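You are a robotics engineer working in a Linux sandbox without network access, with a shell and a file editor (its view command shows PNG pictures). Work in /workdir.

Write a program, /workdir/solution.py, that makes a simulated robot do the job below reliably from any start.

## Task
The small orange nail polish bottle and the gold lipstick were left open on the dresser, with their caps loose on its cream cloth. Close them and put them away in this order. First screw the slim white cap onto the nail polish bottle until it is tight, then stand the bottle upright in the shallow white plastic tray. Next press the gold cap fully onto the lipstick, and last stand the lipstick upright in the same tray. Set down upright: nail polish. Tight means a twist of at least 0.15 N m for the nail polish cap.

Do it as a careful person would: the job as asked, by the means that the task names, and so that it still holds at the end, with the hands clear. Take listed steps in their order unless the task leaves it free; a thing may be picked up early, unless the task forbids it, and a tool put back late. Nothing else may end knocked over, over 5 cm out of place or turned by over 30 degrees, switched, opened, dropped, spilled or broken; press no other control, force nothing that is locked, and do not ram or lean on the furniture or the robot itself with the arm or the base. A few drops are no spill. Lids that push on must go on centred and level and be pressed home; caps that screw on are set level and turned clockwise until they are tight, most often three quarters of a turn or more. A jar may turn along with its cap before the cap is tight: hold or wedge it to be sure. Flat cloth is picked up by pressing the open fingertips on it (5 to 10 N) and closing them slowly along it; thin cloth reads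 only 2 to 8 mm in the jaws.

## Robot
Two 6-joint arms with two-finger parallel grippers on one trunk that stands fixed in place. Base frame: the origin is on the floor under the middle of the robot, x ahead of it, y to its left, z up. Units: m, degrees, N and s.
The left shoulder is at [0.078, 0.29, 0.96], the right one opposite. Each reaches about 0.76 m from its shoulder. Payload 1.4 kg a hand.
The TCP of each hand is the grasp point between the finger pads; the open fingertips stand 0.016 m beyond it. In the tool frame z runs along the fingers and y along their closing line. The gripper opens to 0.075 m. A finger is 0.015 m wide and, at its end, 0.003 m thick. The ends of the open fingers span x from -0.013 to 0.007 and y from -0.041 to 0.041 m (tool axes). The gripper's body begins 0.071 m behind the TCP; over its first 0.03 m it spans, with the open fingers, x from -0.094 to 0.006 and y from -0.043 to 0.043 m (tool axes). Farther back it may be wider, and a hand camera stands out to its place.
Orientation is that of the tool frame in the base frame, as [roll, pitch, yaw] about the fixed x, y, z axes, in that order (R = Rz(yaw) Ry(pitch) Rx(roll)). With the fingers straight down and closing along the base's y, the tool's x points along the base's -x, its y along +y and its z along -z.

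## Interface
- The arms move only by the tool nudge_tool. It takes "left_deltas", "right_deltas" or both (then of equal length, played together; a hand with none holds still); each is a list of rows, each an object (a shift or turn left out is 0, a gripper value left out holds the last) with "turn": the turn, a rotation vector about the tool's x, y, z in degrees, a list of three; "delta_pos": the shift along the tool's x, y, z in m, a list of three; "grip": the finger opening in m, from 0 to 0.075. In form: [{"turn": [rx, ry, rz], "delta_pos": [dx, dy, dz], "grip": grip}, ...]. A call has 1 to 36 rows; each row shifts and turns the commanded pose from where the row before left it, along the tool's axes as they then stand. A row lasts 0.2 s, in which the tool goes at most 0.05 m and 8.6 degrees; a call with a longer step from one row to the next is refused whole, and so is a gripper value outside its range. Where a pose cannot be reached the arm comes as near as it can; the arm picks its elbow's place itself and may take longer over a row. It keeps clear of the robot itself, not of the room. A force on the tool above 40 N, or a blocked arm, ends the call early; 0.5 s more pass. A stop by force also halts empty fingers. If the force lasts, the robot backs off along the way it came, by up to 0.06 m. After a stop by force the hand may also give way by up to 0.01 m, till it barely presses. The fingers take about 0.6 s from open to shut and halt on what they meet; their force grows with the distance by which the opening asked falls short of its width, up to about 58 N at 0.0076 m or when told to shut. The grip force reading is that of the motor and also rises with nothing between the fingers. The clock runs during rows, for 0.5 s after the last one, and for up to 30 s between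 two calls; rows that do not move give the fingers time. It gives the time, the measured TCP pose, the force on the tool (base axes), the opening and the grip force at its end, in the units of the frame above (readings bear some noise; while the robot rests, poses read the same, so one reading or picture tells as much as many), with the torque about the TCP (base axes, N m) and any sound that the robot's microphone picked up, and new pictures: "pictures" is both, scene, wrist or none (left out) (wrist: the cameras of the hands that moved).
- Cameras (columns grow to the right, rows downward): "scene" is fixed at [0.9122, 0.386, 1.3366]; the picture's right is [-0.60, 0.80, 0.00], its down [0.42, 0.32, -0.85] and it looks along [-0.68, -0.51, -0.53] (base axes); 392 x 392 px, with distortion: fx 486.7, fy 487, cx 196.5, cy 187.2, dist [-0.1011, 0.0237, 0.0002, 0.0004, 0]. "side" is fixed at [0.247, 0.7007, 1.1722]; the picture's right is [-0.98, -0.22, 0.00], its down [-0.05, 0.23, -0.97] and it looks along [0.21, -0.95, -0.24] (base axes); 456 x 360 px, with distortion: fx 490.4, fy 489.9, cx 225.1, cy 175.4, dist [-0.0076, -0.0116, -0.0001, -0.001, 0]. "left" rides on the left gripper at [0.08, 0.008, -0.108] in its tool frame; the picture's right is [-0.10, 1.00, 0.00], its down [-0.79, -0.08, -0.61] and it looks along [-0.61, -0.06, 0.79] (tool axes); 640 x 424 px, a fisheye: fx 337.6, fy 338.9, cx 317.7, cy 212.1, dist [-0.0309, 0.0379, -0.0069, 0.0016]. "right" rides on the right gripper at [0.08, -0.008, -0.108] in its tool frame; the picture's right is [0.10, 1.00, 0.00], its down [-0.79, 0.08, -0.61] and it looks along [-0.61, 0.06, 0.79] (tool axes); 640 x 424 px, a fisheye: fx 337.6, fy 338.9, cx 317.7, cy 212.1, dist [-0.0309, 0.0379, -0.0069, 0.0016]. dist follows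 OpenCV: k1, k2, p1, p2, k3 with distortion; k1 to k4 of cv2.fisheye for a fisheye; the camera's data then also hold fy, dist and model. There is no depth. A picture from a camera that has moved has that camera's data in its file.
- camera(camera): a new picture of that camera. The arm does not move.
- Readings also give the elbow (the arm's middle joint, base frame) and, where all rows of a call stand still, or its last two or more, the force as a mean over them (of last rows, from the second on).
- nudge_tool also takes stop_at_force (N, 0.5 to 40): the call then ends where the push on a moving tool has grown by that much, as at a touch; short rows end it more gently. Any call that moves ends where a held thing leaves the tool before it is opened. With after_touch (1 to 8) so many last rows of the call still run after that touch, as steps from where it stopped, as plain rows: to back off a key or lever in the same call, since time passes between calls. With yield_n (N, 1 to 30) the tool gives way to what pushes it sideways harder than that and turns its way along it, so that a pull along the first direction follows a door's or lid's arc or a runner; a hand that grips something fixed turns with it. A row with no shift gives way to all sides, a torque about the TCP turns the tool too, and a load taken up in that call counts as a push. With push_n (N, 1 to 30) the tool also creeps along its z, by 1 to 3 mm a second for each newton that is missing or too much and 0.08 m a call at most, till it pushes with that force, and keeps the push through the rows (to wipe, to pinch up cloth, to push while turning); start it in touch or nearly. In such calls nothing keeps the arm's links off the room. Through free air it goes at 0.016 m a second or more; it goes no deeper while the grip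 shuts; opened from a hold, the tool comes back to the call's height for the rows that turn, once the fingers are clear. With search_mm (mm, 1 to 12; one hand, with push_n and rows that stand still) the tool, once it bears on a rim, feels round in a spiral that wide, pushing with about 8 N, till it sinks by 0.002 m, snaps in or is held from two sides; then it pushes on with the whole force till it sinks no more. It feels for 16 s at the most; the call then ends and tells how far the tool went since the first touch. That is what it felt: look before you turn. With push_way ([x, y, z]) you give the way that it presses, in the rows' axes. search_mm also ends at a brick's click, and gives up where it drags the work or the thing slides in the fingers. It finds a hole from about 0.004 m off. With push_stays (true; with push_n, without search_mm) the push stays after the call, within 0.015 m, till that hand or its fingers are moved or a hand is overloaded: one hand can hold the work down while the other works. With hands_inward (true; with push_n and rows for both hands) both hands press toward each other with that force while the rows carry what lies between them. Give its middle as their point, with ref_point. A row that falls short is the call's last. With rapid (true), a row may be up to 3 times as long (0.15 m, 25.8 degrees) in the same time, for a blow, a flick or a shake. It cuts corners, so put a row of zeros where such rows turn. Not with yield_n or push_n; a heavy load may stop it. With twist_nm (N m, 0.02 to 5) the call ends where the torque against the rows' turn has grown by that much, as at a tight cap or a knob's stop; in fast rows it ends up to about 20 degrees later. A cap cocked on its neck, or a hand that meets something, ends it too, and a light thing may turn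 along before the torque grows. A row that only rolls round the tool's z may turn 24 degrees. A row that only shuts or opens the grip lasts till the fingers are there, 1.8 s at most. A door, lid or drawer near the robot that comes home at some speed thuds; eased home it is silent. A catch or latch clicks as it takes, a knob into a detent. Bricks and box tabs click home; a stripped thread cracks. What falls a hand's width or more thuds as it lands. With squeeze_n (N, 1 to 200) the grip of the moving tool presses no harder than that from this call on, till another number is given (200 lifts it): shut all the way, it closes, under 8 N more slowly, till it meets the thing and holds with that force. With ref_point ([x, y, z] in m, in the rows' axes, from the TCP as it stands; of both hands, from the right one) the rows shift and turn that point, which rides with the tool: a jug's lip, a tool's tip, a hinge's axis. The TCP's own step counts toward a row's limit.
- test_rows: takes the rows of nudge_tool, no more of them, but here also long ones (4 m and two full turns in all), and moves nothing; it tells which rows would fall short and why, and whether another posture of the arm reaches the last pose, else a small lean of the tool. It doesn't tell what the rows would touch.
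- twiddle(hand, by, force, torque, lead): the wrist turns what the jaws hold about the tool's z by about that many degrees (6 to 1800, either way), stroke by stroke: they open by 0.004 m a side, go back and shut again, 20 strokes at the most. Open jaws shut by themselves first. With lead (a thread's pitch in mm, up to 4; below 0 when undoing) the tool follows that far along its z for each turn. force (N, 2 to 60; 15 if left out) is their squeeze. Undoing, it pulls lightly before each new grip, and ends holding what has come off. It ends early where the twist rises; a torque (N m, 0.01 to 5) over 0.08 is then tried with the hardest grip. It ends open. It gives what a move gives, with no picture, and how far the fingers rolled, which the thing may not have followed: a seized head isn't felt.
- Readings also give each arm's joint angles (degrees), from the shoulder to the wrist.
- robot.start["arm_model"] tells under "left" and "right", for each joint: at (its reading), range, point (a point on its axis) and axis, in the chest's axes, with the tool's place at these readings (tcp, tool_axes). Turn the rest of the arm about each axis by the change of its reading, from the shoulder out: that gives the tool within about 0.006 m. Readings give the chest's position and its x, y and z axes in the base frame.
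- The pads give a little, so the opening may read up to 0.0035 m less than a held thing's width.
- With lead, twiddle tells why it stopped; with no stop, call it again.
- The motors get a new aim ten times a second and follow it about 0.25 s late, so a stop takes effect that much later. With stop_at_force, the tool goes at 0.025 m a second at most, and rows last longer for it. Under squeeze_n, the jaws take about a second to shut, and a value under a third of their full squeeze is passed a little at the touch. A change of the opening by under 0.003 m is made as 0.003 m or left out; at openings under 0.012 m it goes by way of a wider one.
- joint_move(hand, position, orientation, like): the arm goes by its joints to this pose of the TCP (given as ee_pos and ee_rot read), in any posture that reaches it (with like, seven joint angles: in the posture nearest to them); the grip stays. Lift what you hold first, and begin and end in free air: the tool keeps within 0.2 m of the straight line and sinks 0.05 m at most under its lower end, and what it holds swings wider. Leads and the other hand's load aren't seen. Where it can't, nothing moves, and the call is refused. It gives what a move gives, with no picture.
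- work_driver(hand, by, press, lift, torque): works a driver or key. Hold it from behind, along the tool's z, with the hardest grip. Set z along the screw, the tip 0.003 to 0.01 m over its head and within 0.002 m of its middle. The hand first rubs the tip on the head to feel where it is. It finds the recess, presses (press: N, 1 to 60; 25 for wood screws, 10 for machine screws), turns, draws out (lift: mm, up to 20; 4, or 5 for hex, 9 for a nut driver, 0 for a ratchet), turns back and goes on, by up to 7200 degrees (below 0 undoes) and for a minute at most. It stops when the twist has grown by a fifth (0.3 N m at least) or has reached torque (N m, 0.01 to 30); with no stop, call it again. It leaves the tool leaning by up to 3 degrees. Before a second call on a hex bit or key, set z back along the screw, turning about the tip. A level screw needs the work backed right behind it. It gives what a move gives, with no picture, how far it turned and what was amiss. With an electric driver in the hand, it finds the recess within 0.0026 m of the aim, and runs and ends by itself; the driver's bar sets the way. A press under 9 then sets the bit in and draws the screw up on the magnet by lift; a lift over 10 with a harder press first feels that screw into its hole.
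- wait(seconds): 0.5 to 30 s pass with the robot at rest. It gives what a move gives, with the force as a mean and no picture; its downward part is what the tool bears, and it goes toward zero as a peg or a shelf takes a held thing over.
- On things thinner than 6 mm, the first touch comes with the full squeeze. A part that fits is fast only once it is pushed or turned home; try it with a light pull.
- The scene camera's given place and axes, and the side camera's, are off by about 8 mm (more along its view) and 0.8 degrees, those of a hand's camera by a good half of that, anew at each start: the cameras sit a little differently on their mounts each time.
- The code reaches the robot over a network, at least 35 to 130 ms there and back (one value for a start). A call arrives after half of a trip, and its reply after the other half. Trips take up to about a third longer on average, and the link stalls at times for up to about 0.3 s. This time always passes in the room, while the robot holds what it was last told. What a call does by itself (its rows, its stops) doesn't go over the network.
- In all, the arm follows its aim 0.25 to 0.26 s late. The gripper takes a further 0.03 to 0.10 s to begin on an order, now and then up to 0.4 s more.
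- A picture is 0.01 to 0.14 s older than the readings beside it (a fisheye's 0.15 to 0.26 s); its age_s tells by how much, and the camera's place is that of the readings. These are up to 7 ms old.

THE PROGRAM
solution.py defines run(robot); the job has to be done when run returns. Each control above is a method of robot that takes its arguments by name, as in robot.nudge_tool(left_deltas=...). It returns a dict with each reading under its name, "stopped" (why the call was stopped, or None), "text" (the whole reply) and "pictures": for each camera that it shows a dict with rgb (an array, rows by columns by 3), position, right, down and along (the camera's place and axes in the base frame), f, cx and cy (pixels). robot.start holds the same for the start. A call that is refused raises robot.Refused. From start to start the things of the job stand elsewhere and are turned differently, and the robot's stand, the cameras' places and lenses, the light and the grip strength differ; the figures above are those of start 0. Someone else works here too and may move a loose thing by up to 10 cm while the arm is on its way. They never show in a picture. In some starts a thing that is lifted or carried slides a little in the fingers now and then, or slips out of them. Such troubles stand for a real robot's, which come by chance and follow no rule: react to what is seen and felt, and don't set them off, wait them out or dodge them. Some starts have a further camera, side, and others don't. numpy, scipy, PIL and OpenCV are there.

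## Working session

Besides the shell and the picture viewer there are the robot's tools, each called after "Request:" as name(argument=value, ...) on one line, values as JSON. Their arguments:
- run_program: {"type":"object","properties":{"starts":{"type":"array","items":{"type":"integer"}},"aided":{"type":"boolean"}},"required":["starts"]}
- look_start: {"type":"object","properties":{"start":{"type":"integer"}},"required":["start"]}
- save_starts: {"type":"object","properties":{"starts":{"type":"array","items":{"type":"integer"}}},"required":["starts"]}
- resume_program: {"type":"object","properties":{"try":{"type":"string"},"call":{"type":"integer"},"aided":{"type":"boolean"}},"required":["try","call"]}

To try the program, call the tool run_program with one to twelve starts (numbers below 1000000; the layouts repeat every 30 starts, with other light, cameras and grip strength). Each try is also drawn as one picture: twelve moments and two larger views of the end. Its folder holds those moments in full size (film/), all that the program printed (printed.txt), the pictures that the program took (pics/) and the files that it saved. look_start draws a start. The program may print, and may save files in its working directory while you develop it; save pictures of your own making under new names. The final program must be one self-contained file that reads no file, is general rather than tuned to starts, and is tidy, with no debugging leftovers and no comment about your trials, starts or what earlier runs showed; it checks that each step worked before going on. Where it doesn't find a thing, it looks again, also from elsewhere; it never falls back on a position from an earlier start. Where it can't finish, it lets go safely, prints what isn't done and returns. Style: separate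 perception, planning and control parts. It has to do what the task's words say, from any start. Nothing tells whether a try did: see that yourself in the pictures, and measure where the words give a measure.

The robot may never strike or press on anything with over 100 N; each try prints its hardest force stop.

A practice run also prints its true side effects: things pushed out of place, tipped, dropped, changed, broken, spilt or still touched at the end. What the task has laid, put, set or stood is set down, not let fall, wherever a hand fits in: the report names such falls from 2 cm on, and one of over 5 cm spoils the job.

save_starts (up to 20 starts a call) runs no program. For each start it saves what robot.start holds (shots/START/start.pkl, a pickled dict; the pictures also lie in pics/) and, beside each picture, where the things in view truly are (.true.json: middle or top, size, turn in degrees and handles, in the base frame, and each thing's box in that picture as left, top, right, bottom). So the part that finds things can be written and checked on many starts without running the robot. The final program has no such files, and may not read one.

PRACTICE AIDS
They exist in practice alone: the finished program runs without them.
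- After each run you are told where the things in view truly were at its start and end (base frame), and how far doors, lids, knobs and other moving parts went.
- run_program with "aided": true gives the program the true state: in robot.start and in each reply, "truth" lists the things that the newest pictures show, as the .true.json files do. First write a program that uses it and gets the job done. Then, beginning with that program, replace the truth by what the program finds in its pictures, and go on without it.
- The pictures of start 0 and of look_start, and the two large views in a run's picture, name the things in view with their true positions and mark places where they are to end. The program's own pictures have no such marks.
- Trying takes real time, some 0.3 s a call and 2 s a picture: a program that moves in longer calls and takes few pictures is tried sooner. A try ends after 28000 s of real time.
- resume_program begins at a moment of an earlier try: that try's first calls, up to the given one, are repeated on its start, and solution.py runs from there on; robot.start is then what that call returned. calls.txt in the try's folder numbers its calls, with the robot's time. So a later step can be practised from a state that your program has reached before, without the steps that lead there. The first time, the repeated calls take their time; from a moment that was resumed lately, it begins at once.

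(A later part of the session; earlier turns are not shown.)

```bash
cd /workdir && ls && wc -l src/*.py dev.py x.py sim.py && cat src/0_geometry.py src/1_images.py
```

```text
a1.py
a10.py
a11.py
a12.py
a13.py
a2.py
a3.py
a4.py
a5.py
a6.py
a7.py
a8.py
a9.py
a9b.py
a9c.py
att.py
build.py
data
dev.py
devlib.py
e1.py
e10.py
e2.py
e3.py
e4.py
e5.py
e6.py
e7.py
e8.py
e9.py
ecommon.py
ed.py
exp.py
fing.py
fing2.py
finger.pkl
kin.py
lay.py
lg.py
mont.py
off.py
off2.py
off3.py
ov.py
pics
plot.py
pr.py
prof.pkl
prof.py
runs
sfm.py
sh.py
shots
show.py
sim.py
sl.py
solution.py
src
src_old
src_v1
start0
t_det.py
vis.py
x.py
  166 src/0_geometry.py
  313 src/1_images.py
  251 src/2_tracker.py
  189 src/3_finding.py
  256 src/4_planning.py
  160 src/5_control.py
  396 src/6_job.py
   98 dev.py
    1 x.py
   71 sim.py
 1901 total
"""Close the nail polish and the lipstick, and stand both in the tray.

Lengths are in metres and angles in radians, unless a name or a comment says
otherwise. A pose is a 4 x 4 matrix in the robot's base frame.
"""
import cv2
import numpy as np
from scipy.spatial import KDTree
from scipy.spatial.transform import Rotation

MM = 1e-3
DEG = np.pi / 180
UP = np.array([0.0, 0.0, 1.0])
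LEFT, RIGHT = "left", "right"
OTHER = {LEFT: RIGHT, RIGHT: LEFT}
BOTTLE, WHITE_CAP = "nail polish bottle", "white cap"
LIPSTICK, GOLD_CAP = "lipstick", "gold cap"
TABLE, FRONT, TRAY = "dresser top", "dresser's front edge", "tray"


class Trouble(Exception):
    """A step did not work out; the message says what."""


# =============================================================================
# Geometry
# =============================================================================

def unit(v):
    return v / (np.linalg.norm(v, axis=-1, keepdims=True) + 1e-12)


def rotation(vector):
    angle = np.sqrt(np.dot(vector, vector)) + 1e-15
    x, y, z = np.asarray(vector) / angle
    k = np.array([[0, -z, y], [z, 0, -x], [-y, x, 0]])
    return np.eye(3) + np.sin(angle) * k + (1 - np.cos(angle)) * k @ k


def rotation_vector(matrix):
    return Rotation.from_matrix(matrix).as_rotvec()


def exact_axes(x, y, z):
    """The rotation matrix nearest to three rounded axes."""
    return Rotation.from_matrix(np.array([x, y, z]).T).as_matrix()


def pose(position=(0, 0, 0), axes=None):
    out = np.eye(4)
    out[:3, 3] = position
    if axes is not None:
        out[:3, :3] = axes
    return out


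def offset(six):
    """The pose of a shift and a rotation vector."""
    return pose(six[:3], rotation(six[3:]))


def inverse(p):
    return pose(-p[:3, :3].T @ p[:3, 3], p[:3, :3].T)


def place(p, points):
    return np.asarray(points) @ p[:3, :3].T + p[:3, 3]


def shifted(p, shift):
    return pose(p[:3, 3] + shift, p[:3, :3])


def turned(p, vector, pivot):
    """The pose after a turn by a rotation vector about a point."""
    turn = rotation(vector)
    return pose(pivot + turn @ (p[:3, 3] - pivot), turn @ p[:3, :3])


def turn_between(a, b):
    """The rotation vector that takes direction a to direction b."""
    normal = np.cross(a, b)
    return unit(normal) * np.arctan2(np.linalg.norm(normal), np.dot(a, b))


def difference(a, b):
    """Shift and rotation vector (base axes) that take pose a to pose b."""
    return np.r_[b[:3, 3] - a[:3, 3], rotation_vector(b[:3, :3] @ a[:3, :3].T)]


def between(a, b, share):
    gap = difference(a, b) * share
    return pose(a[:3, 3] + gap[:3], rotation(gap[3:]) @ a[:3, :3])


def line(a, b, step, angle_step):
    """Poses on the straight way from a (left out) to b."""
    gap = difference(a, b)
    count = int(max(np.linalg.norm(gap[:3]) / step, np.linalg.norm(gap[3:]) / angle_step)) + 1
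    return [between(a, b, (k + 1) / count) for k in range(count)]


def heading(azimuth):
    return np.array([np.cos(azimuth), np.sin(azimuth), 0.0])


def azimuth_of(v):
    return np.arctan2(v[1], v[0])


def hand_axes(azimuth, pitch):
    """Tool axes with the fingers raised from straight down by pitch, toward azimuth."""
    return rotation(UP * azimuth) @ rotation([0, -pitch, 0]) @ np.diag([-1.0, 1.0, -1.0])


def axes_along(direction):
    """Axes whose z is the given direction."""
    return rotation(turn_between(UP, unit(direction)))


class Arm:
    """Kinematics of one arm, from the model that the robot reports."""

    JOINTS = [0, 1, 3, 4, 5, 6]

    def __init__(self, start, side):
        model = start["arm_model"][side]
        chest = pose(start["chest position"], exact_axes(*start["chest axes"]))
        self.home = np.array(model["at"])[self.JOINTS] * DEG
        self.limits = np.array(model["range"])[self.JOINTS] * DEG
        self.points = place(chest, np.array(model["point"])[self.JOINTS])
        self.axes = unit(np.array(model["axis"])[self.JOINTS] @ chest[:3, :3].T)
        self.tool = chest @ pose(model["tcp"], exact_axes(*model["tool_axes"]))
        self.base = self.points[0]

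    def chain(self, q):
        """The tool's pose, and each joint's point and axis."""
        turn, shift, points, axes = np.eye(3), np.zeros(3), [], []
        for point, axis, angle in zip(self.points, self.axes, q - self.home):
            points.append(turn @ point + shift)
            axes.append(turn @ axis)
            step = rotation(axes[-1] * angle)
            turn, shift = step @ turn, step @ (shift - points[-1]) + points[-1]
        return pose(shift, turn) @ self.tool, np.array(points), np.array(axes)

    def forward(self, q):
        return self.chain(q)[0]

    def jacobian(self, q):
        tool, points, axes = self.chain(q)
        return np.r_[np.cross(axes, tool[:3, 3] - points).T, axes.T]

    def solve(self, goal, q, margin=0.0):
        """Joint angles for a tool pose, and by how much they miss it."""
        weight = np.array([1, 1, 1, 0.2, 0.2, 0.2])
        for _ in range(40):
            error = difference(self.forward(q), goal) * weight
            if np.linalg.norm(error) < 0.01 * MM:
                break
            jac = self.jacobian(q) * weight[:, None]
            step = jac.T @ np.linalg.solve(jac @ jac.T + 3e-5 * np.eye(6), error)
            step *= min(1, 20 * DEG / np.abs(step).max())
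            q = np.clip(q + step, self.limits[:, 0] + margin, self.limits[:, 1] - margin)
        return q, np.linalg.norm(error)


# =============================================================================
# Perception: shapes, pictures and outlines
# =============================================================================

class Solid:
    """A thing that is round about its z axis; profile rows are (radius, height) in mm."""

    def __init__(self, paint, profile):
        self.paint = paint
        self.profile = np.array([(0, 0)] + profile + [(0, profile[-1][1])]) * MM
        self.radius, self.height = self.profile.max(axis=0)

    def radius_at(self, z):
        heights = self.profile[:, 1] + 1e-9 * np.arange(len(self.profile))
        return np.interp(z, heights, self.profile[:, 0], 0, 0)

    def corners(self, grown=0.0):
        return np.array([heading(angle) * (r + grown) + UP * z
                         for r, z in self.profile[1:-1] for angle in np.arange(12) * 30 * DEG])

    def hides(self, points, eye, beyond=0.0):
        """Which points are behind or in the solid (own frame), seen from eye."""
        rays = unit(points - eye)
        nearest = rays @ (UP * self.height / 2 - eye)
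        depths = nearest[:, None] + np.arange(-36, 37) * MM
        probes = eye + rays[:, None] * depths[..., None]
        inside = np.hypot(probes[..., 0], probes[..., 1]) < self.radius_at(probes[..., 2])
        return (inside & (depths < np.linalg.norm(points - eye, axis=1)[:, None] + beyond)).any(axis=1)

    def outline(self, eye, step):
        """Points of the silhouette seen from eye and their outward normals (own frame)."""
        distance, rows = np.hypot(eye[0], eye[1]), []
        sides = np.diff(self.profile, axis=0)
        normals = unit(sides[:, ::-1] * [1, -1])
        for i, (corner, side, normal) in enumerate(zip(self.profile, sides, normals)):
            graze = (corner[0] * normal[0] - normal[1] * (eye[2] - corner[1])) / (distance * normal[0] + 1e-12)
            if abs(graze) < 1:
                count = int(np.linalg.norm(side) / step + 0.5)
                rows += [(*(corner + side * (k + 0.5) / count), sign * np.arccos(graze), *unit(side), 0, *normal)
                         for k in range(count) for sign in (1, -1)]
            if i and sides[i - 1, 0] * side[1] > sides[i - 1, 1] * side[0]:
                angles = np.arange(-np.pi, np.pi, step / corner[0])
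                to_eye = np.c_[distance * np.cos(angles), np.full(len(angles), eye[2])] - corner
                rim = (to_eye @ normal > 0) != (to_eye @ normals[i - 1] > 0)
                rows += [(*corner, angle, 0, 0, 1, *(normal + normals[i - 1])) for angle in angles[rim]]
        r, z, angle, run_r, run_z, run_round, out_r, out_z = np.array(rows).T[..., None]
        angle = angle + azimuth_of(eye)
        radial = np.c_[np.cos(angle), np.sin(angle), 0 * angle]
        points = r * radial + z * UP
        normal = unit(np.cross(run_r * radial + run_z * UP + run_round * np.cross(UP, radial), eye - points))
        normal *= np.sign((normal * (out_r * radial + out_z * UP)).sum(axis=1, keepdims=True))
        free = ~self.hides(points + 0.3 * MM * normal, eye, beyond=1.0)
        return points[free], normal[free]


class Tray:
    """The tray: thin walls round a floor. Its frame is at its foot, with x along its length."""

    HALF, HEIGHT, FLOOR = np.array([0.084, 0.054]), 0.035, 0.004

    @classmethod
    def beyond_wall(cls, points):
        return (np.abs(points[..., :2]) - cls.HALF).max(axis=-1)

    @classmethod
    def hides(cls, points, eye):
        """Which points are behind a wall (own frame), seen from eye."""
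        climb = (cls.HEIGHT + 3 * MM - points[:, 2]) / np.maximum(eye[2] - points[:, 2], MM)
        shares = np.clip(climb, 0, 1)[:, None] * np.linspace(0, 1, 12)
        inside = cls.beyond_wall(points[:, None] + shares[..., None] * (eye - points)[:, None]) < 0
        return inside.any(axis=1) & ~inside.all(axis=1)


SOLIDS = {
    BOTTLE: Solid("orange", [(13.3, 0), (14.7, 2.7), (13.6, 29.9), (5.7, 36.3), (5.7, 43.5)]),
    LIPSTICK: Solid("gold", [(8.2, 0), (8.9, 0.8), (8.9, 24.8), (7.4, 25.8), (7.4, 48.6), (5.9, 49.4),
                             (5.9, 57.7), (2.2, 65.8)]),
    GOLD_CAP: Solid("gold", [(9.6, 0), (9.6, 44.8), (8.9, 45.5)]),
    WHITE_CAP: Solid("white", [(8.1, 0), (6.0, 32.6), (5.3, 33.3)]),
}

# A finger's edge in the tool frame, y outward from its pad: down the pad's far side, then up its back.
FINGER_EDGE = np.array([(-40.1, 0, -35), (-21.5, 0, -6), (-13.2, 0, 6), (-3.6, 0, 15.7), (7.5, 0, 15.3),
                        (7.5, 2.5, 13.6), (7.3, 7.3, -12), (7.7, 22.2, -49)]) * MM
FINGER_ROOT = np.array([(7.7, 22, -64), (7.7, 0, -64), (-60, 0, -64)]) * MM
GRIPPER_BODY = np.array([(x, y, z) for x in (-94, 6) for y in (-43, 43) for z in (-101, -71)]) * MM


def sample(image, pixels):
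    """The image's values at an array of (column, row) places."""
    flat = pixels.reshape(-1, 2).astype(np.float32)
    padded = np.resize(flat, (len(flat) // 1024 + 1, 1024, 2))
    values = cv2.remap(image, padded, None, cv2.INTER_LINEAR, borderMode=cv2.BORDER_CONSTANT)
    return values.reshape((-1,) + image.shape[2:])[:len(flat)].reshape(pixels.shape[:-1] + image.shape[2:])


def ramp(x, low, high):
    return np.clip((x - low) / (high - low), 0, 1)


class View:
    """A picture of a hand's fisheye camera."""

    def __init__(self, picture, side, tint=None):
        self.side = side
        self.rgb = cv2.GaussianBlur(picture["rgb"].astype(np.float32), (0, 0), 0.5)
        self.pose = pose(picture["position"], exact_axes(picture["right"], picture["down"], picture["along"]))
        self.focal = np.array([picture["f"], picture["fy"]])
        self.centre = np.array([picture["cx"], picture["cy"]])
        self.distortion = np.r_[np.array(picture["dist"])[::-1], 1]
        self.hidden = np.zeros(self.rgb.shape[:2], np.float32)
        self.tint = self.cloth_tint() if tint is None else tint
        self.paints, self.grain = self.paint_maps(), self.grain_map()

    @property
    def eye(self):
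        return self.pose[:3, 3]

    def project(self, points):
        local = (points - self.eye) @ self.pose[:3, :3]
        aside = np.hypot(local[..., 0], local[..., 1]) + 1e-12
        angle = np.minimum(np.arctan2(aside, local[..., 2]), 1.6)
        scale = angle * np.polyval(self.distortion, angle ** 2) / aside
        return local[..., :2] * scale[..., None] * self.focal + self.centre

    def shows(self, pixels, margin=4):
        """Which pixels lie in the picture and beside the hands."""
        size = np.array(self.rgb.shape[1::-1])
        return ((pixels > margin) & (pixels < size - 1 - margin)).all(axis=-1) & (sample(self.hidden, pixels) < 0.5)

    def cover(self, bodies):
        """A mask of the pixels that some convex bodies, each given by its corners, take up."""
        mask = np.zeros(self.rgb.shape[:2], np.float32)
        for corners in bodies:
            if (unit(corners - self.eye) @ self.pose[:3, 2]).min() > 0.1:
                hull = cv2.convexHull(np.round(self.project(corners)).astype(np.int32))
                cv2.fillConvexPoly(mask, hull, 1)
        return mask

    def cloth_tint(self):
        """The colour of the bright, pale part of the picture, which is mostly cloth."""
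        pixels = self.rgb[::3, ::3].reshape(-1, 3)
        pixels = pixels[(pixels.min(axis=1) > 0.6 * pixels.max(axis=1)) & (pixels.max(axis=1) < 250)]
        bright = pixels[pixels.sum(axis=1) > np.percentile(pixels.sum(axis=1), 70)]
        return np.median(bright / bright[:, :1], axis=0)

    def paint_maps(self):
        """For each paint, how well each pixel matches it, from 0 to 1."""
        balanced = cv2.GaussianBlur(self.rgb, (0, 0), 0.7) / (255 * self.tint).astype(np.float32)
        hue, saturation, value = cv2.split(cv2.cvtColor(balanced, cv2.COLOR_RGB2HSV))
        hue = (hue + 120) % 360 - 120
        value = value / np.percentile(value, 92)
        vivid = ramp(saturation, 0.2, 0.45) * ramp(value, 0.15, 0.35)
        smooth = cv2.GaussianBlur(balanced, (0, 0), 1.0)
        blueness = np.log((smooth[..., 2] + 0.02) / (smooth[..., 0] + 0.02))
        pale = ramp(value, 0.28, 0.42) * ramp(saturation, 0.34, 0.24)
        return {"orange": vivid * ramp(np.abs(hue - 21), 13, 7),
                "gold": vivid * ramp(np.abs(hue - 44), 16, 10),
                "pink": vivid * ramp(np.abs(hue + 14), 24, 14),
                "lit": ramp(value, 0.18, 0.32),
                "pale": pale,
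                "white": pale * ramp(blueness, -0.25, 0.25)}

    def fade_backdrop(self, backdrop):
        """Count nothing as white that an earlier view from the same place shows too."""
        change = cv2.GaussianBlur(np.log((self.rgb + 15) / (backdrop.rgb + 15)), (0, 0), 0.8)
        change = np.linalg.norm(change - np.median(change, axis=(0, 1)), axis=2)
        for paint in ("white", "pale"):
            self.paints[paint] *= ramp(change, 0.06, 0.2)

    def grain_map(self):
        """For each pixel, the direction in which the colour changes, as cosine and sine of twice its angle."""
        logs = np.log(cv2.GaussianBlur(self.rgb, (0, 0), 0.8) + 15)
        layers = np.dstack([logs.mean(axis=2), 3 * cv2.GaussianBlur(logs[..., 2] - logs[..., 0], (0, 0), 0.7)])
        x, y = cv2.Sobel(layers, -1, 1, 0), cv2.Sobel(layers, -1, 0, 1)
        moments = np.dstack([(x * x - y * y).sum(axis=2), (2 * x * y).sum(axis=2), (x * x + y * y).sum(axis=2)])
        moments = cv2.GaussianBlur(moments, (0, 0), 1.1)
        return moments[..., :2] / (moments[..., 2:] + 0.003)


class Outline:
    """Points of an edge in space with their pixels and the pixel directions across it."""

    def __init__(self, view, points, normals):
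        self.view, self.points, self.pixels = view, points, view.project(points)
        slopes = np.stack([view.project(points + 1e-5 * e) - self.pixels for e in np.eye(3)], axis=-1) / 1e-5
        along = np.einsum("nij,nj->ni", slopes, np.cross(normals, points - view.eye))
        self.across = unit(along[:, ::-1] * [1, -1])
        self.across *= np.sign(np.einsum("ni,nij,nj->n", self.across, slopes, normals))[:, None]
        self.gain = np.einsum("ni,nij->nj", self.across, slopes)

    def rows(self):
        """How far each point moves across the edge (pixels) under a twist about the base's origin."""
        return np.c_[self.gain, np.cross(self.points, self.gain)]

    def beside(self, image, distance, shifts=np.zeros(2)):
        return sample(image, self.pixels + distance * self.across + shifts[..., None, :])

    def edges(self, reach, shading, faint):
        """Distance across to the strongest near edge, and how clear it is (0 to 1).

        shading is the weight of a step in brightness beside one in colour; a
        step of the size faint counts half.
        """
        steps = np.arange(-reach - 2, reach + 2.01, 0.25)
        probes = self.pixels[:, None] + steps[:, None] * self.across[:, None]
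        along = (self.across[:, ::-1] * [1, -1])[:, None]
        colours = sum(sample(self.view.rgb, probes + k * along) for k in (-1, 0, 1)) / 3
        change, colour = colours[:, 8:] - colours[:, :-8], unit(colours[:, 8:] + colours[:, :-8])
        size = np.sqrt(np.maximum((change ** 2).sum(-1) - (1 - shading ** 2) * (change * colour).sum(-1) ** 2, 0))
        steps, before, here, after = steps[5:-5], size[:, :-2], size[:, 1:-1], size[:, 2:]
        peaks = (here >= after) & (here > before) & (np.abs(steps) <= reach)
        merit = peaks * here * np.exp(-(steps / reach) ** 2)
        best = np.arange(len(merit)), merit.argmax(axis=1)
        bend = before[best] - 2 * here[best] + after[best] - 1e-6
        distance = steps[best[1]] + 0.25 * np.clip(0.5 * (before[best] - after[best]) / bend, -1, 1)
        return distance, peaks[best] * here[best] ** 2 / (here[best] ** 2 + faint ** 2)


def paint_image(view, name):
    paint = view.paints[SOLIDS[name].paint]
    return np.maximum(paint, view.paints["pink"]) if name == LIPSTICK else paint


def solid_outline(view, name, where, others=(), step=1.2 * MM):
    """The outline of a thing at a pose, less what the other (name, pose) pairs and the fingers hide."""
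    points, normals = SOLIDS[name].outline(place(inverse(where), view.eye), step)
    points, normals = place(where, points), normals @ where[:3, :3].T
    free = view.shows(view.project(points))
    for other, there in others:
        back = inverse(there)
        free &= ~SOLIDS.get(other, Tray).hides(place(back, points + 0.3 * MM * normals), place(back, view.eye))
    return Outline(view, points[free], normals[free]), free.mean()


def paint_step(name, inside, outside):
    """How clearly the paint ends between two samples; white is only a shade bluer than the cloth."""
    return np.clip((inside - outside) * (14 if SOLIDS[name].paint == "white" else 1), -1, 1)


def outline_match(outline, name, shifts):
    """How well the picture shows a thing's outline, on all sides, at each of the pixel shifts; about 1 at best.

    White on cream is faint, so there the direction of the edges counts too, and deep shadow hardly at all.
    """
    view, paint = outline.view, paint_image(outline.view, name)
    inside, outside = outline.beside(paint, -2, shifts), outline.beside(paint, 2, shifts)
    step = outline.beside(view.rgb, -1.5, shifts), outline.beside(view.rgb, 1.5, shifts)
    contrast = np.linalg.norm(step[0] - step[1], axis=-1) / (step[0].sum(axis=-1) + step[1].sum(axis=-1) + 60)
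    match = 0.6 * paint_step(name, inside, outside) + 0.4 * ramp(inside, 0.1, 0.45) * ramp(contrast, 0.005, 0.03)
    weights = np.ones(match.shape)
    if SOLIDS[name].paint == "white":
        x, y = outline.across.T
        aligned = (outline.beside(view.grain, 0, shifts) * np.c_[x * x - y * y, 2 * x * y]).sum(axis=-1)
        match = 0.6 * match + 0.8 * aligned * np.sqrt(outline.beside(view.paints["pale"], -2, shifts))
        weights = 0.2 + np.maximum(*(outline.beside(view.paints["lit"], side, shifts) for side in (-2, 2)))
    weights /= weights.sum(axis=-1, keepdims=True)
    mean = (weights * match).sum(axis=-1)
    return mean - np.linalg.norm((weights * (match - mean[..., None])) @ outline.across, axis=-1)


def best_shift(outline, name, doubt):
    """The pixel shift at which a thing's outline fits best, given the shift's covariance, and how well."""
    reach = min(3.5 * np.sqrt(np.linalg.eigvalsh(doubt)[-1]), 90)
    shift = np.zeros(2)
    for span, step in ((reach, 2 if reach > 8 else 1), (1.5, 0.5)):
        ticks = np.arange(-(span // step), span // step + 1) * step
        shifts = shift + np.stack(np.meshgrid(ticks, ticks), axis=-1).reshape(-1, 2)
        surprise = (shifts @ np.linalg.inv(doubt) * shifts).sum(axis=1)
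        shifts, surprise = shifts[surprise < 16], surprise[surprise < 16]
        match = outline_match(outline, name, shifts)
        best = np.argmax(match * (1 - 0.015 * surprise))
        shift = shifts[best]
    return shift, match[best]


def finger_outline(view, tool, opening):
    points, runs = [], []
    for sign in (1, -1):
        edge = place(tool, (FINGER_EDGE + [0, opening / 2, 0]) * [1, sign, 1])
        pad_in_view = sign * place(inverse(tool), view.eye)[1] < opening / 2 - 12 * MM
        for a, b in list(zip(edge, edge[1:]))[0 if pad_in_view else 4:]:
            count = int(np.linalg.norm(b - a) / (1.5 * MM))
            points += [a + (b - a) * (k + 0.5) / count for k in range(count)]
            runs += [b - a] * count
    return Outline(view, np.array(points), unit(np.cross(runs, np.array(points) - view.eye)))


def hand_corners(tool, opening):
    """The corners of each finger and of the gripper's body."""
    finger = np.r_[FINGER_EDGE, FINGER_ROOT] + [0, opening / 2, 0]
    return [place(tool, corners) for corners in (finger, finger * [1, -1, 1], GRIPPER_BODY)]


def finger_mask(view, tool, opening):
    """The pixels that a hand's fingers take up in its own camera."""
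    mask = np.zeros(view.rgb.shape[:2], np.float32)
    for corners in hand_corners(tool, opening + 1.4 * MM)[:2]:
        cv2.fillPoly(mask, [np.round(view.project(corners)).astype(np.int32)], 1)
    return mask


def finger_shift(view, tool, opening):
    """The shift of the camera (tool axes) at which the fingers' edges fit the picture best."""
    outline = finger_outline(view, tool, opening)
    ticks = np.arange(-15, 16) * MM
    shifts = np.stack(np.meshgrid(ticks, ticks, ticks[::2]), axis=-1).reshape(-1, 3) @ view.pose[:3, :3].T
    image = cv2.GaussianBlur(np.log(view.rgb + 25), (0, 0), 1.3)
    pixels, across = view.project(outline.points[::3] - shifts[:, None]), 2 * outline.across[::3]
    contrast = np.linalg.norm(sample(image, pixels + across) - sample(image, pixels - across), axis=-1)
    return shifts[np.minimum(contrast, 0.4).mean(axis=1).argmax()] @ tool[:3, :3]
```

```bash
cd /workdir && cat src/2_tracker.py
```

```text
# =============================================================================
# Perception: where the hands and the things truly are
# =============================================================================

def spread(*millimetres_and_degrees):
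    return np.array(millimetres_and_degrees) * ([MM] * 3 + [DEG] * 3)


class Tracker:
    """An iterated Kalman filter over the arms' errors and the things' poses.

    Each arm has offsets of its joints, an offset of its camera's mount and
    some play that changes as it moves. Each thing has a pose on a carrier:
    the dresser top, a hand or another thing. The measurements are edges of
    the things and of the fingers in the hands' pictures.
    """

    JOINT_OFFSETS = np.array([0.4, 2, 2, 2.5, 2, 2.5]) * DEG
    MOUNT = spread(4, 4, 4, 0.3, 0.3, 0.3)
    PLAY = spread(1.5, 1.5, 1.5, 0.25, 0.25, 0.25)
    STANDING = spread(20, 20, 0.2, 0.1, 0.1, 0.1)
    CREEP = spread(0.1, 0.1, 0.05, 0.02, 0.02, 0)
    HELD_CREEP = spread(0.3, 0.3, 0.3, 0.5, 0.5, 0)
    SHARED_EDGE_NOISE = np.array([0.3, 0.3, 0.5])
    SEEN, SEEN_IN_HAND = 0.4, 0.2

    def __init__(self, start):
        self.arms, self.blocks, sigmas = {side: Arm(start, side) for side in (LEFT, RIGHT)}, {}, []
        for key, sigma in ([((side, "joints"), self.JOINT_OFFSETS) for side in self.arms]
                           + [((side, "mount"), self.MOUNT) for side in self.arms]
                           + [((side, "play"), self.PLAY) for side in self.arms]
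                           + [(TABLE, [0.05])] + [(name, self.STANDING) for name in (*SOLIDS, TRAY, FRONT)]):
            self.blocks[key] = slice(len(sigmas), len(sigmas) + len(sigma))
            sigmas += list(sigma)
        self.state, self.covariance = np.zeros(len(sigmas)), np.diag(np.square(sigmas))
        self.state[self.blocks[TABLE]] = 0.8
        self.things, self.joints, self.openings, self.tints = {}, {}, {}, {}
        self.mounts = {side: inverse(read_pose(start, side)) @ View(start["pictures"][side], side).pose
                       for side in self.arms}
        self.read(start)

    def read(self, reply):
        """Take over the arms' readings; the play changes as the arms move."""
        for side, arm in self.arms.items():
            rough = np.array(reply[side + "_joint angles"])[Arm.JOINTS] * DEG
            q = arm.solve(read_pose(reply, side), rough)[0]
            travel = np.abs(q - self.joints.get(side, q)).max()
            keep = np.exp(-travel / (40 * DEG) - 0.02 * (travel > 0.1 * DEG))
            block = self.blocks[side, "play"]
            self.state[block] *= keep
            self.covariance[block] *= keep
            self.covariance[:, block] *= keep
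            self.loosen((side, "play"), self.PLAY * np.sqrt(1 - keep ** 2))
            self.joints[side], self.openings[side] = q, reply[side + "_width"]

    def loosen(self, key, sigma):
        block = self.blocks[key]
        self.covariance[block, block] += np.diag(np.square(sigma))

    def put(self, name, carrier, where, sigma):
        """Note that a thing is at about this pose and rides on that carrier."""
        block = self.blocks[name]
        self.things[name] = carrier, inverse(self.poses()[carrier]) @ where
        self.state[block] = self.covariance[block] = self.covariance[:, block] = 0
        self.loosen(name, sigma)

    def hand_over(self, name, carrier, sigma):
        """Note that a thing now rides on another carrier, and may have moved by about sigma."""
        block, slopes, where = self.blocks[name], self.slopes(), self[name]
        twists = (slopes[name] - slopes[carrier]).T
        change = np.eye(len(self.state))
        change[block] = np.c_[(twists[:, :3] + np.cross(twists[:, 3:], where[:3, 3])) @ where[:3, :3],
                              twists[:, 3:] @ where[:3, :3]].T
        self.covariance = change @ self.covariance @ change.T
        self.things[name], self.state[block] = (carrier, inverse(self[carrier]) @ where), 0
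        self.loosen(name, sigma)

    def seat(self, name, carrier, height, sigma):
        """Note that a thing has come to rest upright on a carrier, at this height on it."""
        self.hand_over(name, carrier, sigma)
        self.things[name] = carrier, pose([*self.things[name][1][:2, 3], height])
        known = np.arange(len(self.state))[self.blocks[name]][2:]
        self.covariance[known] = self.covariance[:, known] = 0
        self.covariance[known, known] = np.square(self.STANDING[2:])

    def pinch(self, name, side):
        """Note that a hand has shut on a thing, whose axis is thus midway between the pads."""
        self.hand_over(name, side, spread(0.5, 0.5, 0.3, 1.5, 1.5, 0.1))
        block, seat = self.blocks[name], self.things[name][1]
        closing = seat[1, :3]
        self.covariance[block, block] += np.kron(np.diag([(5 * MM) ** 2, 0]), np.outer(closing, closing))
        points = np.outer([0.25, 0.75], UP * SOLIDS[name].height)
        rows = np.zeros((2, len(self.state)))
        rows[:, block] = np.c_[[closing, closing], np.cross(points, closing)]
        gain = self.covariance @ rows.T @ np.linalg.inv(rows @ self.covariance @ rows.T + np.eye(2) * (0.3 * MM) ** 2)
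        self.state -= gain @ place(seat, points)[:, 1]
        self.covariance -= gain @ rows @ self.covariance

    def allow_slide(self, name):
        """Note that a held thing may have slid between the pads, mostly downward, and turned on them."""
        seat, block = inverse(self[self.carrier(name)]) @ self[name], self.blocks[name]
        closing, grip = seat[1, :3], inverse(seat)[:3, 3]
        for motion in (np.r_[UP, 0, 0, 0] * 8 * MM, np.r_[np.cross(closing, UP), 0, 0, 0] * 4 * MM,
                       np.r_[np.cross(grip, closing), closing] * 5 * DEG):
            self.covariance[block, block] += np.outer(motion, motion)

    @property
    def solids(self):
        return [name for name in SOLIDS if name in self.things]

    def carrier(self, name):
        return self.things[name][0]

    def load(self, carrier):
        """The things that ride on a carrier, and those that ride on them."""
        riders = [name for name in self.solids if self.carrier(name) == carrier]
        return riders + [name for rider in riders for name in self.load(rider)]

    def poses(self, state=None):
        """The true poses of the dresser top, the tools, their cameras and the known things."""
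        state = self.state if state is None else state
        out = {TABLE: pose(UP * state[self.blocks[TABLE]])}
        for side, arm in self.arms.items():
            joints, mount, play = (state[self.blocks[side, part]] for part in ("joints", "mount", "play"))
            out[side] = arm.forward(self.joints[side] + joints) @ offset(play)
            out[side, "camera"] = out[side] @ self.mounts[side] @ offset(mount)
        for name in sorted(self.things, key=lambda n: self.things[n][0] in SOLIDS):
            carrier, seat = self.things[name]
            out[name] = out[carrier] @ seat @ offset(state[self.blocks[name]])
        return out

    def __getitem__(self, key):
        return self.poses()[key]

    @property
    def table_height(self):
        return self.state[self.blocks[TABLE]][0]

    def joints_for(self, side, goal, near, margin=0.0):
        """The joint readings at which the tool is truly at goal, and by how much they miss it."""
        offsets = self.state[self.blocks[side, "joints"]]
        goal = goal @ inverse(offset(self.state[self.blocks[side, "play"]]))
        arm = self.arms[side]
        q, miss = arm.solve(goal, near + offsets, margin)
        return q - offsets, miss

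    def slopes(self):
        """For each pose, its twist about the base's origin per unit of each state variable."""
        backs = {key: inverse(p) for key, p in self.poses().items()}
        slopes = {key: np.zeros((6, len(self.state))) for key in backs}
        for i, nudge in enumerate(np.eye(len(self.state)) * 1e-6):
            for key, p in self.poses(self.state + nudge).items():
                m = p @ backs[key]
                slopes[key][:, i] = np.r_[m[:3, 3], m[2, 1], m[0, 2], m[1, 0]] / 1e-6
        return slopes

    def view(self, side, picture):
        """Take in a picture; the fingers' edges in it tell how the camera sits on the hand."""
        first = side not in self.tints
        view = View(picture, side, self.tints.get(side))
        self.tints[side] = view.tint
        if first:
            shift = finger_shift(view, self.aim(view)[side], self.openings[side])
            self.state[self.blocks[side, "mount"]][:3] += shift @ self.mounts[side][:3, :3]
        self.fit(view, [side], (4, 3, 2, 2) if first else (2, 2), self.state)
        return view

    def aim(self, view):
        """Give a view the best known pose of its camera; return all poses."""
        poses, side = self.poses(), view.side
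        view.pose = poses[side, "camera"]
        other = view.cover(hand_corners(poses[OTHER[side]], self.openings[OTHER[side]]))
        view.hidden = finger_mask(view, poses[side], self.openings[side]) + cv2.dilate(other, np.ones((5, 5)))
        return poses

    def outline(self, view, name, poses, step=1.2 * MM):
        others = [(other, poses[other]) for other in self.things if other not in (name, FRONT)]
        return solid_outline(view, name, poses[name], others, step)

    def measure(self, view, key, poses, reach):
        """The outline of a hand's fingers or of a thing, the distances to the picture's edges and their weight matrix."""
        if key in self.arms:
            outline = finger_outline(view, poses[key], self.openings[key])
            distances, clear = outline.edges(reach, 1.0, 20)
        else:
            outline = self.outline(view, key, poses)[0]
            distances, clear = outline.edges(reach, 0.4, 6)
            clear *= ramp(outline.beside(paint_image(view, key), -3), 0.05, 0.3)
        weights = np.diag(clear / (1 + (4 * distances / reach) ** 2))
        shared = np.c_[outline.across, np.ones(len(clear))]
        ties = np.linalg.inv(shared.T @ weights @ shared + np.diag(self.SHARED_EDGE_NOISE ** -2))
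        return outline, distances, weights - weights @ shared @ ties @ shared.T @ weights

    def fit(self, view, keys, reaches, guess):
        """Update the filter with the edges of these hands or things, starting from a guess of the state."""
        prior, slopes, information = self.state.copy(), self.slopes(), scaled_inverse(self.covariance)
        self.state = guess.copy()
        for reach in reaches:
            poses, total, pull = self.aim(view), information.copy(), information @ (prior - self.state)
            for key in keys:
                outline, distances, weights = self.measure(view, key, poses, reach)
                rows = outline.rows() @ (slopes[key] - slopes[view.side, "camera"])
                total += rows.T @ weights @ rows
                pull += rows.T @ weights @ distances
            self.covariance = scaled_inverse(total)
            self.state += self.covariance @ pull
        self.aim(view)

    def is_seen(self, name, match):
        """Whether an outline matches well enough; the fingers shade and hide much of a held thing."""
        return match > (self.SEEN_IN_HAND if self.carrier(name) in self.arms else self.SEEN)

    def spot(self, view, names):
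        """Find the things' outlines one by one, each near where the ones before let it be expected.

        Returns the state that this suggests and how well each thing matched; hidden ones are left out.
        """
        prior, covariance, slopes, matches = self.state.copy(), self.covariance, self.slopes(), {}
        for name in [n for n in SOLIDS if n in names]:
            outline, share = self.outline(view, name, self.aim(view), 2 * MM)
            if share > 0.3:
                across = outline.across
                rows = outline.rows() @ (slopes[name] - slopes[view.side, "camera"])
                rows = np.linalg.solve(across.T @ across + 0.1 * np.eye(2), across.T @ rows)
                doubt = rows @ covariance @ rows.T + np.eye(2)
                shift, matches[name] = best_shift(outline, name, doubt + np.eye(2))
                if self.is_seen(name, matches[name]):
                    gain = covariance @ rows.T @ np.linalg.inv(doubt)
                    self.state, covariance = self.state + gain @ shift, covariance - gain @ rows @ covariance
        guess, self.state = self.state, prior
        return guess, matches

    def follow(self, view, names):
        """Follow the named things in a view; return how well each was seen, unless it was hidden."""
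        for name in names:
            self.loosen(name, self.HELD_CREEP if self.carrier(name) in self.arms else self.CREEP)
        guess, matches = self.spot(view, names)
        self.fit(view, [name for name in matches if self.is_seen(name, matches[name])], (4, 4, 3, 2, 2), guess)
        return matches


def scaled_inverse(matrix):
    scale = np.outer(*[np.diag(matrix) ** -0.5] * 2)
    return np.linalg.inv(matrix * scale) * scale


def read_pose(reply, side):
    axes = Rotation.from_euler("xyz", reply[side + "_ee_rot"], degrees=True).as_matrix()
    return pose(reply[side + "_ee_pos"], axes)
```

```bash
cd /workdir && cat src/3_finding.py
```

```text
# =============================================================================
# Perception: finding the things, the tray and the dresser's front edge
# =============================================================================

def grid(frame, half, step):
    """Points of a square in a frame's x-y plane; x grows along the rows."""
    x, y = np.meshgrid(*[np.arange(-round(half / step), round(half / step) + 1) * step] * 2)
    return place(frame, np.stack([x, y, 0 * x], axis=-1))


def rough_match(view, name, middles, axis):
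    """A quick measure of how well a picture shows a thing at each of many places."""
    solid, paint = SOLIDS[name], paint_image(view, name)
    pixels = view.project(middles)
    likely = view.shows(pixels) & (sample(paint, pixels) > 0.35)
    middles = middles[likely][:, None]
    rays = unit(middles - view.eye)
    levels = np.linspace(0.1, 0.92, 7) * solid.height
    spine, radii = middles + (levels[:, None] - solid.height / 2) * axis, solid.radius_at(levels)[:, None]
    aside, ends = unit(np.cross(rays, axis)), np.array([[-1.0], [1.0]])
    away = np.cross(axis, aside) * np.sign(-rays @ axis)[..., None]
    rims = middles + ends * (solid.height / 2 * axis + solid.profile[[1, -2], :1] * away)
    steps, pale = [], []
    for edge, outward in ((spine + radii * aside, aside), (spine - radii * aside, -aside),
                          (rims, ends * np.cross(aside, rays))):
        pixels = view.project(np.array([edge - 3 * MM * outward, edge + 3 * MM * outward]))
        steps.append(paint_step(name, *sample(paint, pixels)).mean(axis=1))
        pale.append(sample(view.paints["pale"], pixels).min(axis=0).mean(axis=1))
    scores = np.zeros(likely.shape, np.float32)
    scores[likely] = 0.7 * np.minimum(steps[0], steps[1]) + 0.3 * steps[2]
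    if solid.paint == "white":
        scores[likely] *= ramp(np.mean(pale, axis=0), 0.65, 0.95)
    if name == LIPSTICK:
        scores[likely] *= ramp(sample(view.paints["pink"], view.project(spine[:, -2:])).max(axis=1), 0.1, 0.5)
    return scores


def search(views, name, near, half, axes, known):
    """The pose at which several views show a thing best, with its middle in a level square, and how well.

    known lists the (name, pose) pairs of other things, which it is not to be taken for.
    """
    solid, middles, peaks = SOLIDS[name], grid(pose(near), half, 3 * MM), []
    bodies = [place(there, SOLIDS[other].corners(1 * MM)) for other, there in known if other in SOLIDS]
    frees = [1 - sample(view.cover(bodies), view.project(middles)) for view in views]
    for axis in axes:
        scores = [rough_match(view, name, middles, axis) * free for view, free in zip(views, frees)]
        total = sum(cv2.dilate(score, np.ones((3, 3))) for score in scores) + 0.2 * sum(scores)
        tops = (total == cv2.dilate(total, np.ones((9, 9)))) & (total > 0.3)
        peaks += [(score, middle, axis) for score, middle in zip(total[tops], middles[tops])]
    best = None, 0
    for _, middle, axis in sorted(peaks, key=lambda peak: -peak[0])[:8]:
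        where = pose(middle - axis * solid.height / 2, axes_along(axis))
        outlines = [solid_outline(view, name, where, known, 2 * MM) for view in views]
        matches = [best_shift(outline, name, 3 * np.eye(2))[1] for outline, share in outlines if share > 0.75]
        if len(matches) >= min(2, len(views)):
            near = grid(pose(middle), 4 * MM, 2 * MM)
            rough = sorted(rough_match(view, name, near, axis).max() for view in views)[-len(matches):]
            best = max(best, (where, np.mean(matches + rough)), key=lambda entry: entry[1])
    return best


def rolled(image, rows, columns):
    """The image with each pixel replaced by the one so many rows and columns on."""
    return np.roll(image, (-rows, -columns), (0, 1))


def from_above(view, frame, half, step):
    """A square of a plane as a view shows it; the layers are brightness (log), paleness and whether it is seen."""
    pixels = view.project(grid(frame, half, step))
    light = np.log(sample(view.rgb, pixels).sum(axis=-1) + 30)
    return np.dstack([light, sample(view.paints["pale"], pixels), view.shows(pixels, 8)]).astype(np.float32)


def turned_layers(image, degrees):
    size = len(image)
    return cv2.split(cv2.warpAffine(image, cv2.getRotationMatrix2D((size // 2, size // 2), degrees, 1), (size, size)))


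def find_tray(views, near, half):
    """The tray's pose in a square of the dresser top, from its bright rim, and how well that shows."""
    step, centre, best = 2 * MM, pose(near + UP * Tray.HEIGHT), (None, 0)
    images = [from_above(view, centre, half, step) for view in views]
    length, width = np.round(Tray.HALF / step).astype(int)
    for yaw in np.arange(0, 180, 2.5):
        layers, score = [turned_layers(image, yaw) for image in images], 1
        count = sum(shown for _, _, shown in layers) + 0.1
        for down, right in ((1, 0), (-1, 0), (0, 1), (0, -1)):
            rim = 0.03
            for light, pale, shown in layers:
                drop = light - 0.7 * rolled(light, 2 * down, 2 * right) - 0.3 * rolled(light, -2 * down, -2 * right)
                rim += shown * cv2.dilate(pale * ramp(drop, 0.02, 0.15), np.ones((3, 1) if down else (1, 3)))
            side = (2 * length - 7, 1) if down else (1, 2 * width - 7)
            score *= rolled(cv2.blur(rim / count, side, borderType=cv2.BORDER_CONSTANT), down * width, right * length)
        floor = cv2.blur((sum(pale * shown for _, pale, shown in layers) + 0.1) / count, (2 * length - 3, 2 * width - 3))
        score = cv2.blur(np.maximum(score, 0) ** 0.25 * floor, (3, 3))
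        if score.max() > best[1]:
            y, x = (np.array(np.unravel_index(score.argmax(), score.shape)) - len(score) // 2) * step
            best = centre @ pose(axes=rotation(UP * yaw * DEG)) @ pose([x, y, -Tray.HEIGHT]), score.max()
    return best


def find_hem(views, near):
    """A frame on the cloth's hem that faces the robot (x points onto the cloth), and how well the hem shows."""
    step, half, best = 3 * MM, 0.3, (None, 0)
    images = [from_above(view, pose(near), half, step) for view in views]
    for azimuth in azimuth_of(near) / DEG + np.arange(-75, 76):
        drops, count = 0, 0.1
        for light, pale, shown in (turned_layers(image, azimuth) for image in images):
            both = shown[:, 6:] * shown[:, :-6]
            drops, count = drops + both * pale[:, 6:] * ramp(light[:, 6:] - light[:, :-6], 0.1, 0.8), count + both
        hem = np.convolve((drops / count)[45:-45, :len(count) // 2].mean(axis=0), np.ones(5) / 5, "same")
        if hem.max() > best[1]:
            best = pose(near, rotation(UP * azimuth * DEG)) @ pose([(hem.argmax() + 3) * step - half, 0, 0]), hem.max()
    return best


class Eyes:
    """Takes pictures with the hands' cameras and keeps the tracker up to date."""

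    WORKSPACE = np.array([0.5, -0.03, 0.0]), 0.35
    WOOD_RIM = 0.025
    FOUND = 0.74

    def __init__(self, robot, tracker):
        self.robot, self.tracker, self.views = robot, tracker, []
        self.missed = dict.fromkeys(SOLIDS, 2)

    def look(self, side, names=tuple(SOLIDS), backdrop=None):
        """Take a picture and follow the named things in it; return those that were seen where expected."""
        tracker = self.tracker
        view = tracker.view(side, self.robot.camera(camera=side)["pictures"][side])
        if backdrop:
            view.fade_backdrop(backdrop)
        self.views = [old for old in self.views[-3:] if np.linalg.norm(old.eye - view.eye) > 0.03] + [view]
        matches = tracker.follow(view, [name for name in names if name in tracker.things])
        for name, match in matches.items():
            self.missed[name] = 0 if tracker.is_seen(name, match) else self.missed[name] + 1
        return [name for name in matches if not self.missed[name]]

    def shows_neck(self):
        """Whether the top of the bottle's neck is bare in the last view."""
        view, top = self.views[-1], place(self.tracker[BOTTLE], UP * (SOLIDS[BOTTLE].height - 1 * MM))
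        rim = [top + 5.7 * MM * heading(azimuth_of(view.eye - top) + angle) for angle in np.arange(-1, 2) * 40 * DEG]
        return sample(view.paints["orange"], view.project(np.array(rim))).max() > 0.6

    def find_missed(self):
        """Search the last views for the things that were missed; the faint white cap may be missed once."""
        for name in SOLIDS:
            if self.missed[name] > (name == WHITE_CAP) and self.tracker.things.get(name, [TABLE])[0] == TABLE:
                self.find(name)

    def whereabouts(self, name, half):
        """The middle and half the side of the square of the dresser top in which a thing can be."""
        near, half = (self.tracker[name][:3, 3], half) if name in self.tracker.things else self.WORKSPACE
        return np.r_[near[:2], self.tracker.table_height], half

    def find(self, name):
        """Search the last views for a standing thing; the faint white cap takes several."""
        tracker, (near, half) = self.tracker, self.whereabouts(name, 0.15)
        views = self.views[-3:] if name == WHITE_CAP else self.views[-1:]
        known = [(other, tracker[other]) for other in tracker.things
                 if other not in (FRONT, name, *tracker.load(name)) and not self.missed.get(other)]
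        where, score = search(views, name, near + UP * SOLIDS[name].height / 2, half, [UP], known)
        if score > self.FOUND and (name != WHITE_CAP or len(views) > 1):
            tracker.put(name, TABLE, where, tracker.STANDING if name != WHITE_CAP else tracker.STANDING / 4)
            tracker.follow(views[-1], [name])
            self.missed[name] = 0

    def note(self, landmark, where):
        """Keep a landmark's pose such that it shares later corrections of the camera that saw it."""
        self.tracker.put(landmark, self.views[-1].side, where, spread(1, 1, 1, 0.1, 0.1, 0.1))
        self.tracker.hand_over(landmark, TABLE, np.zeros(6))

    def find_tray(self, count):
        """Search so many of the last views for the tray; tell whether it was found."""
        where, score = find_tray(self.views[-count:], *self.whereabouts(TRAY, 0.22))
        if score > 0.55:
            self.note(TRAY, where)
        return score > 0.55

    def find_front(self):
        """Search the last views for the cloth's hem, which runs along the dresser's front edge."""
        near = np.mean([self.tracker[name][:3, 3] for name in self.tracker.solids], axis=0)
        where, score = find_hem(self.views, near)
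        if score > 0.35:
            self.note(FRONT, where @ pose([-self.WOOD_RIM, 0, 0]))
```

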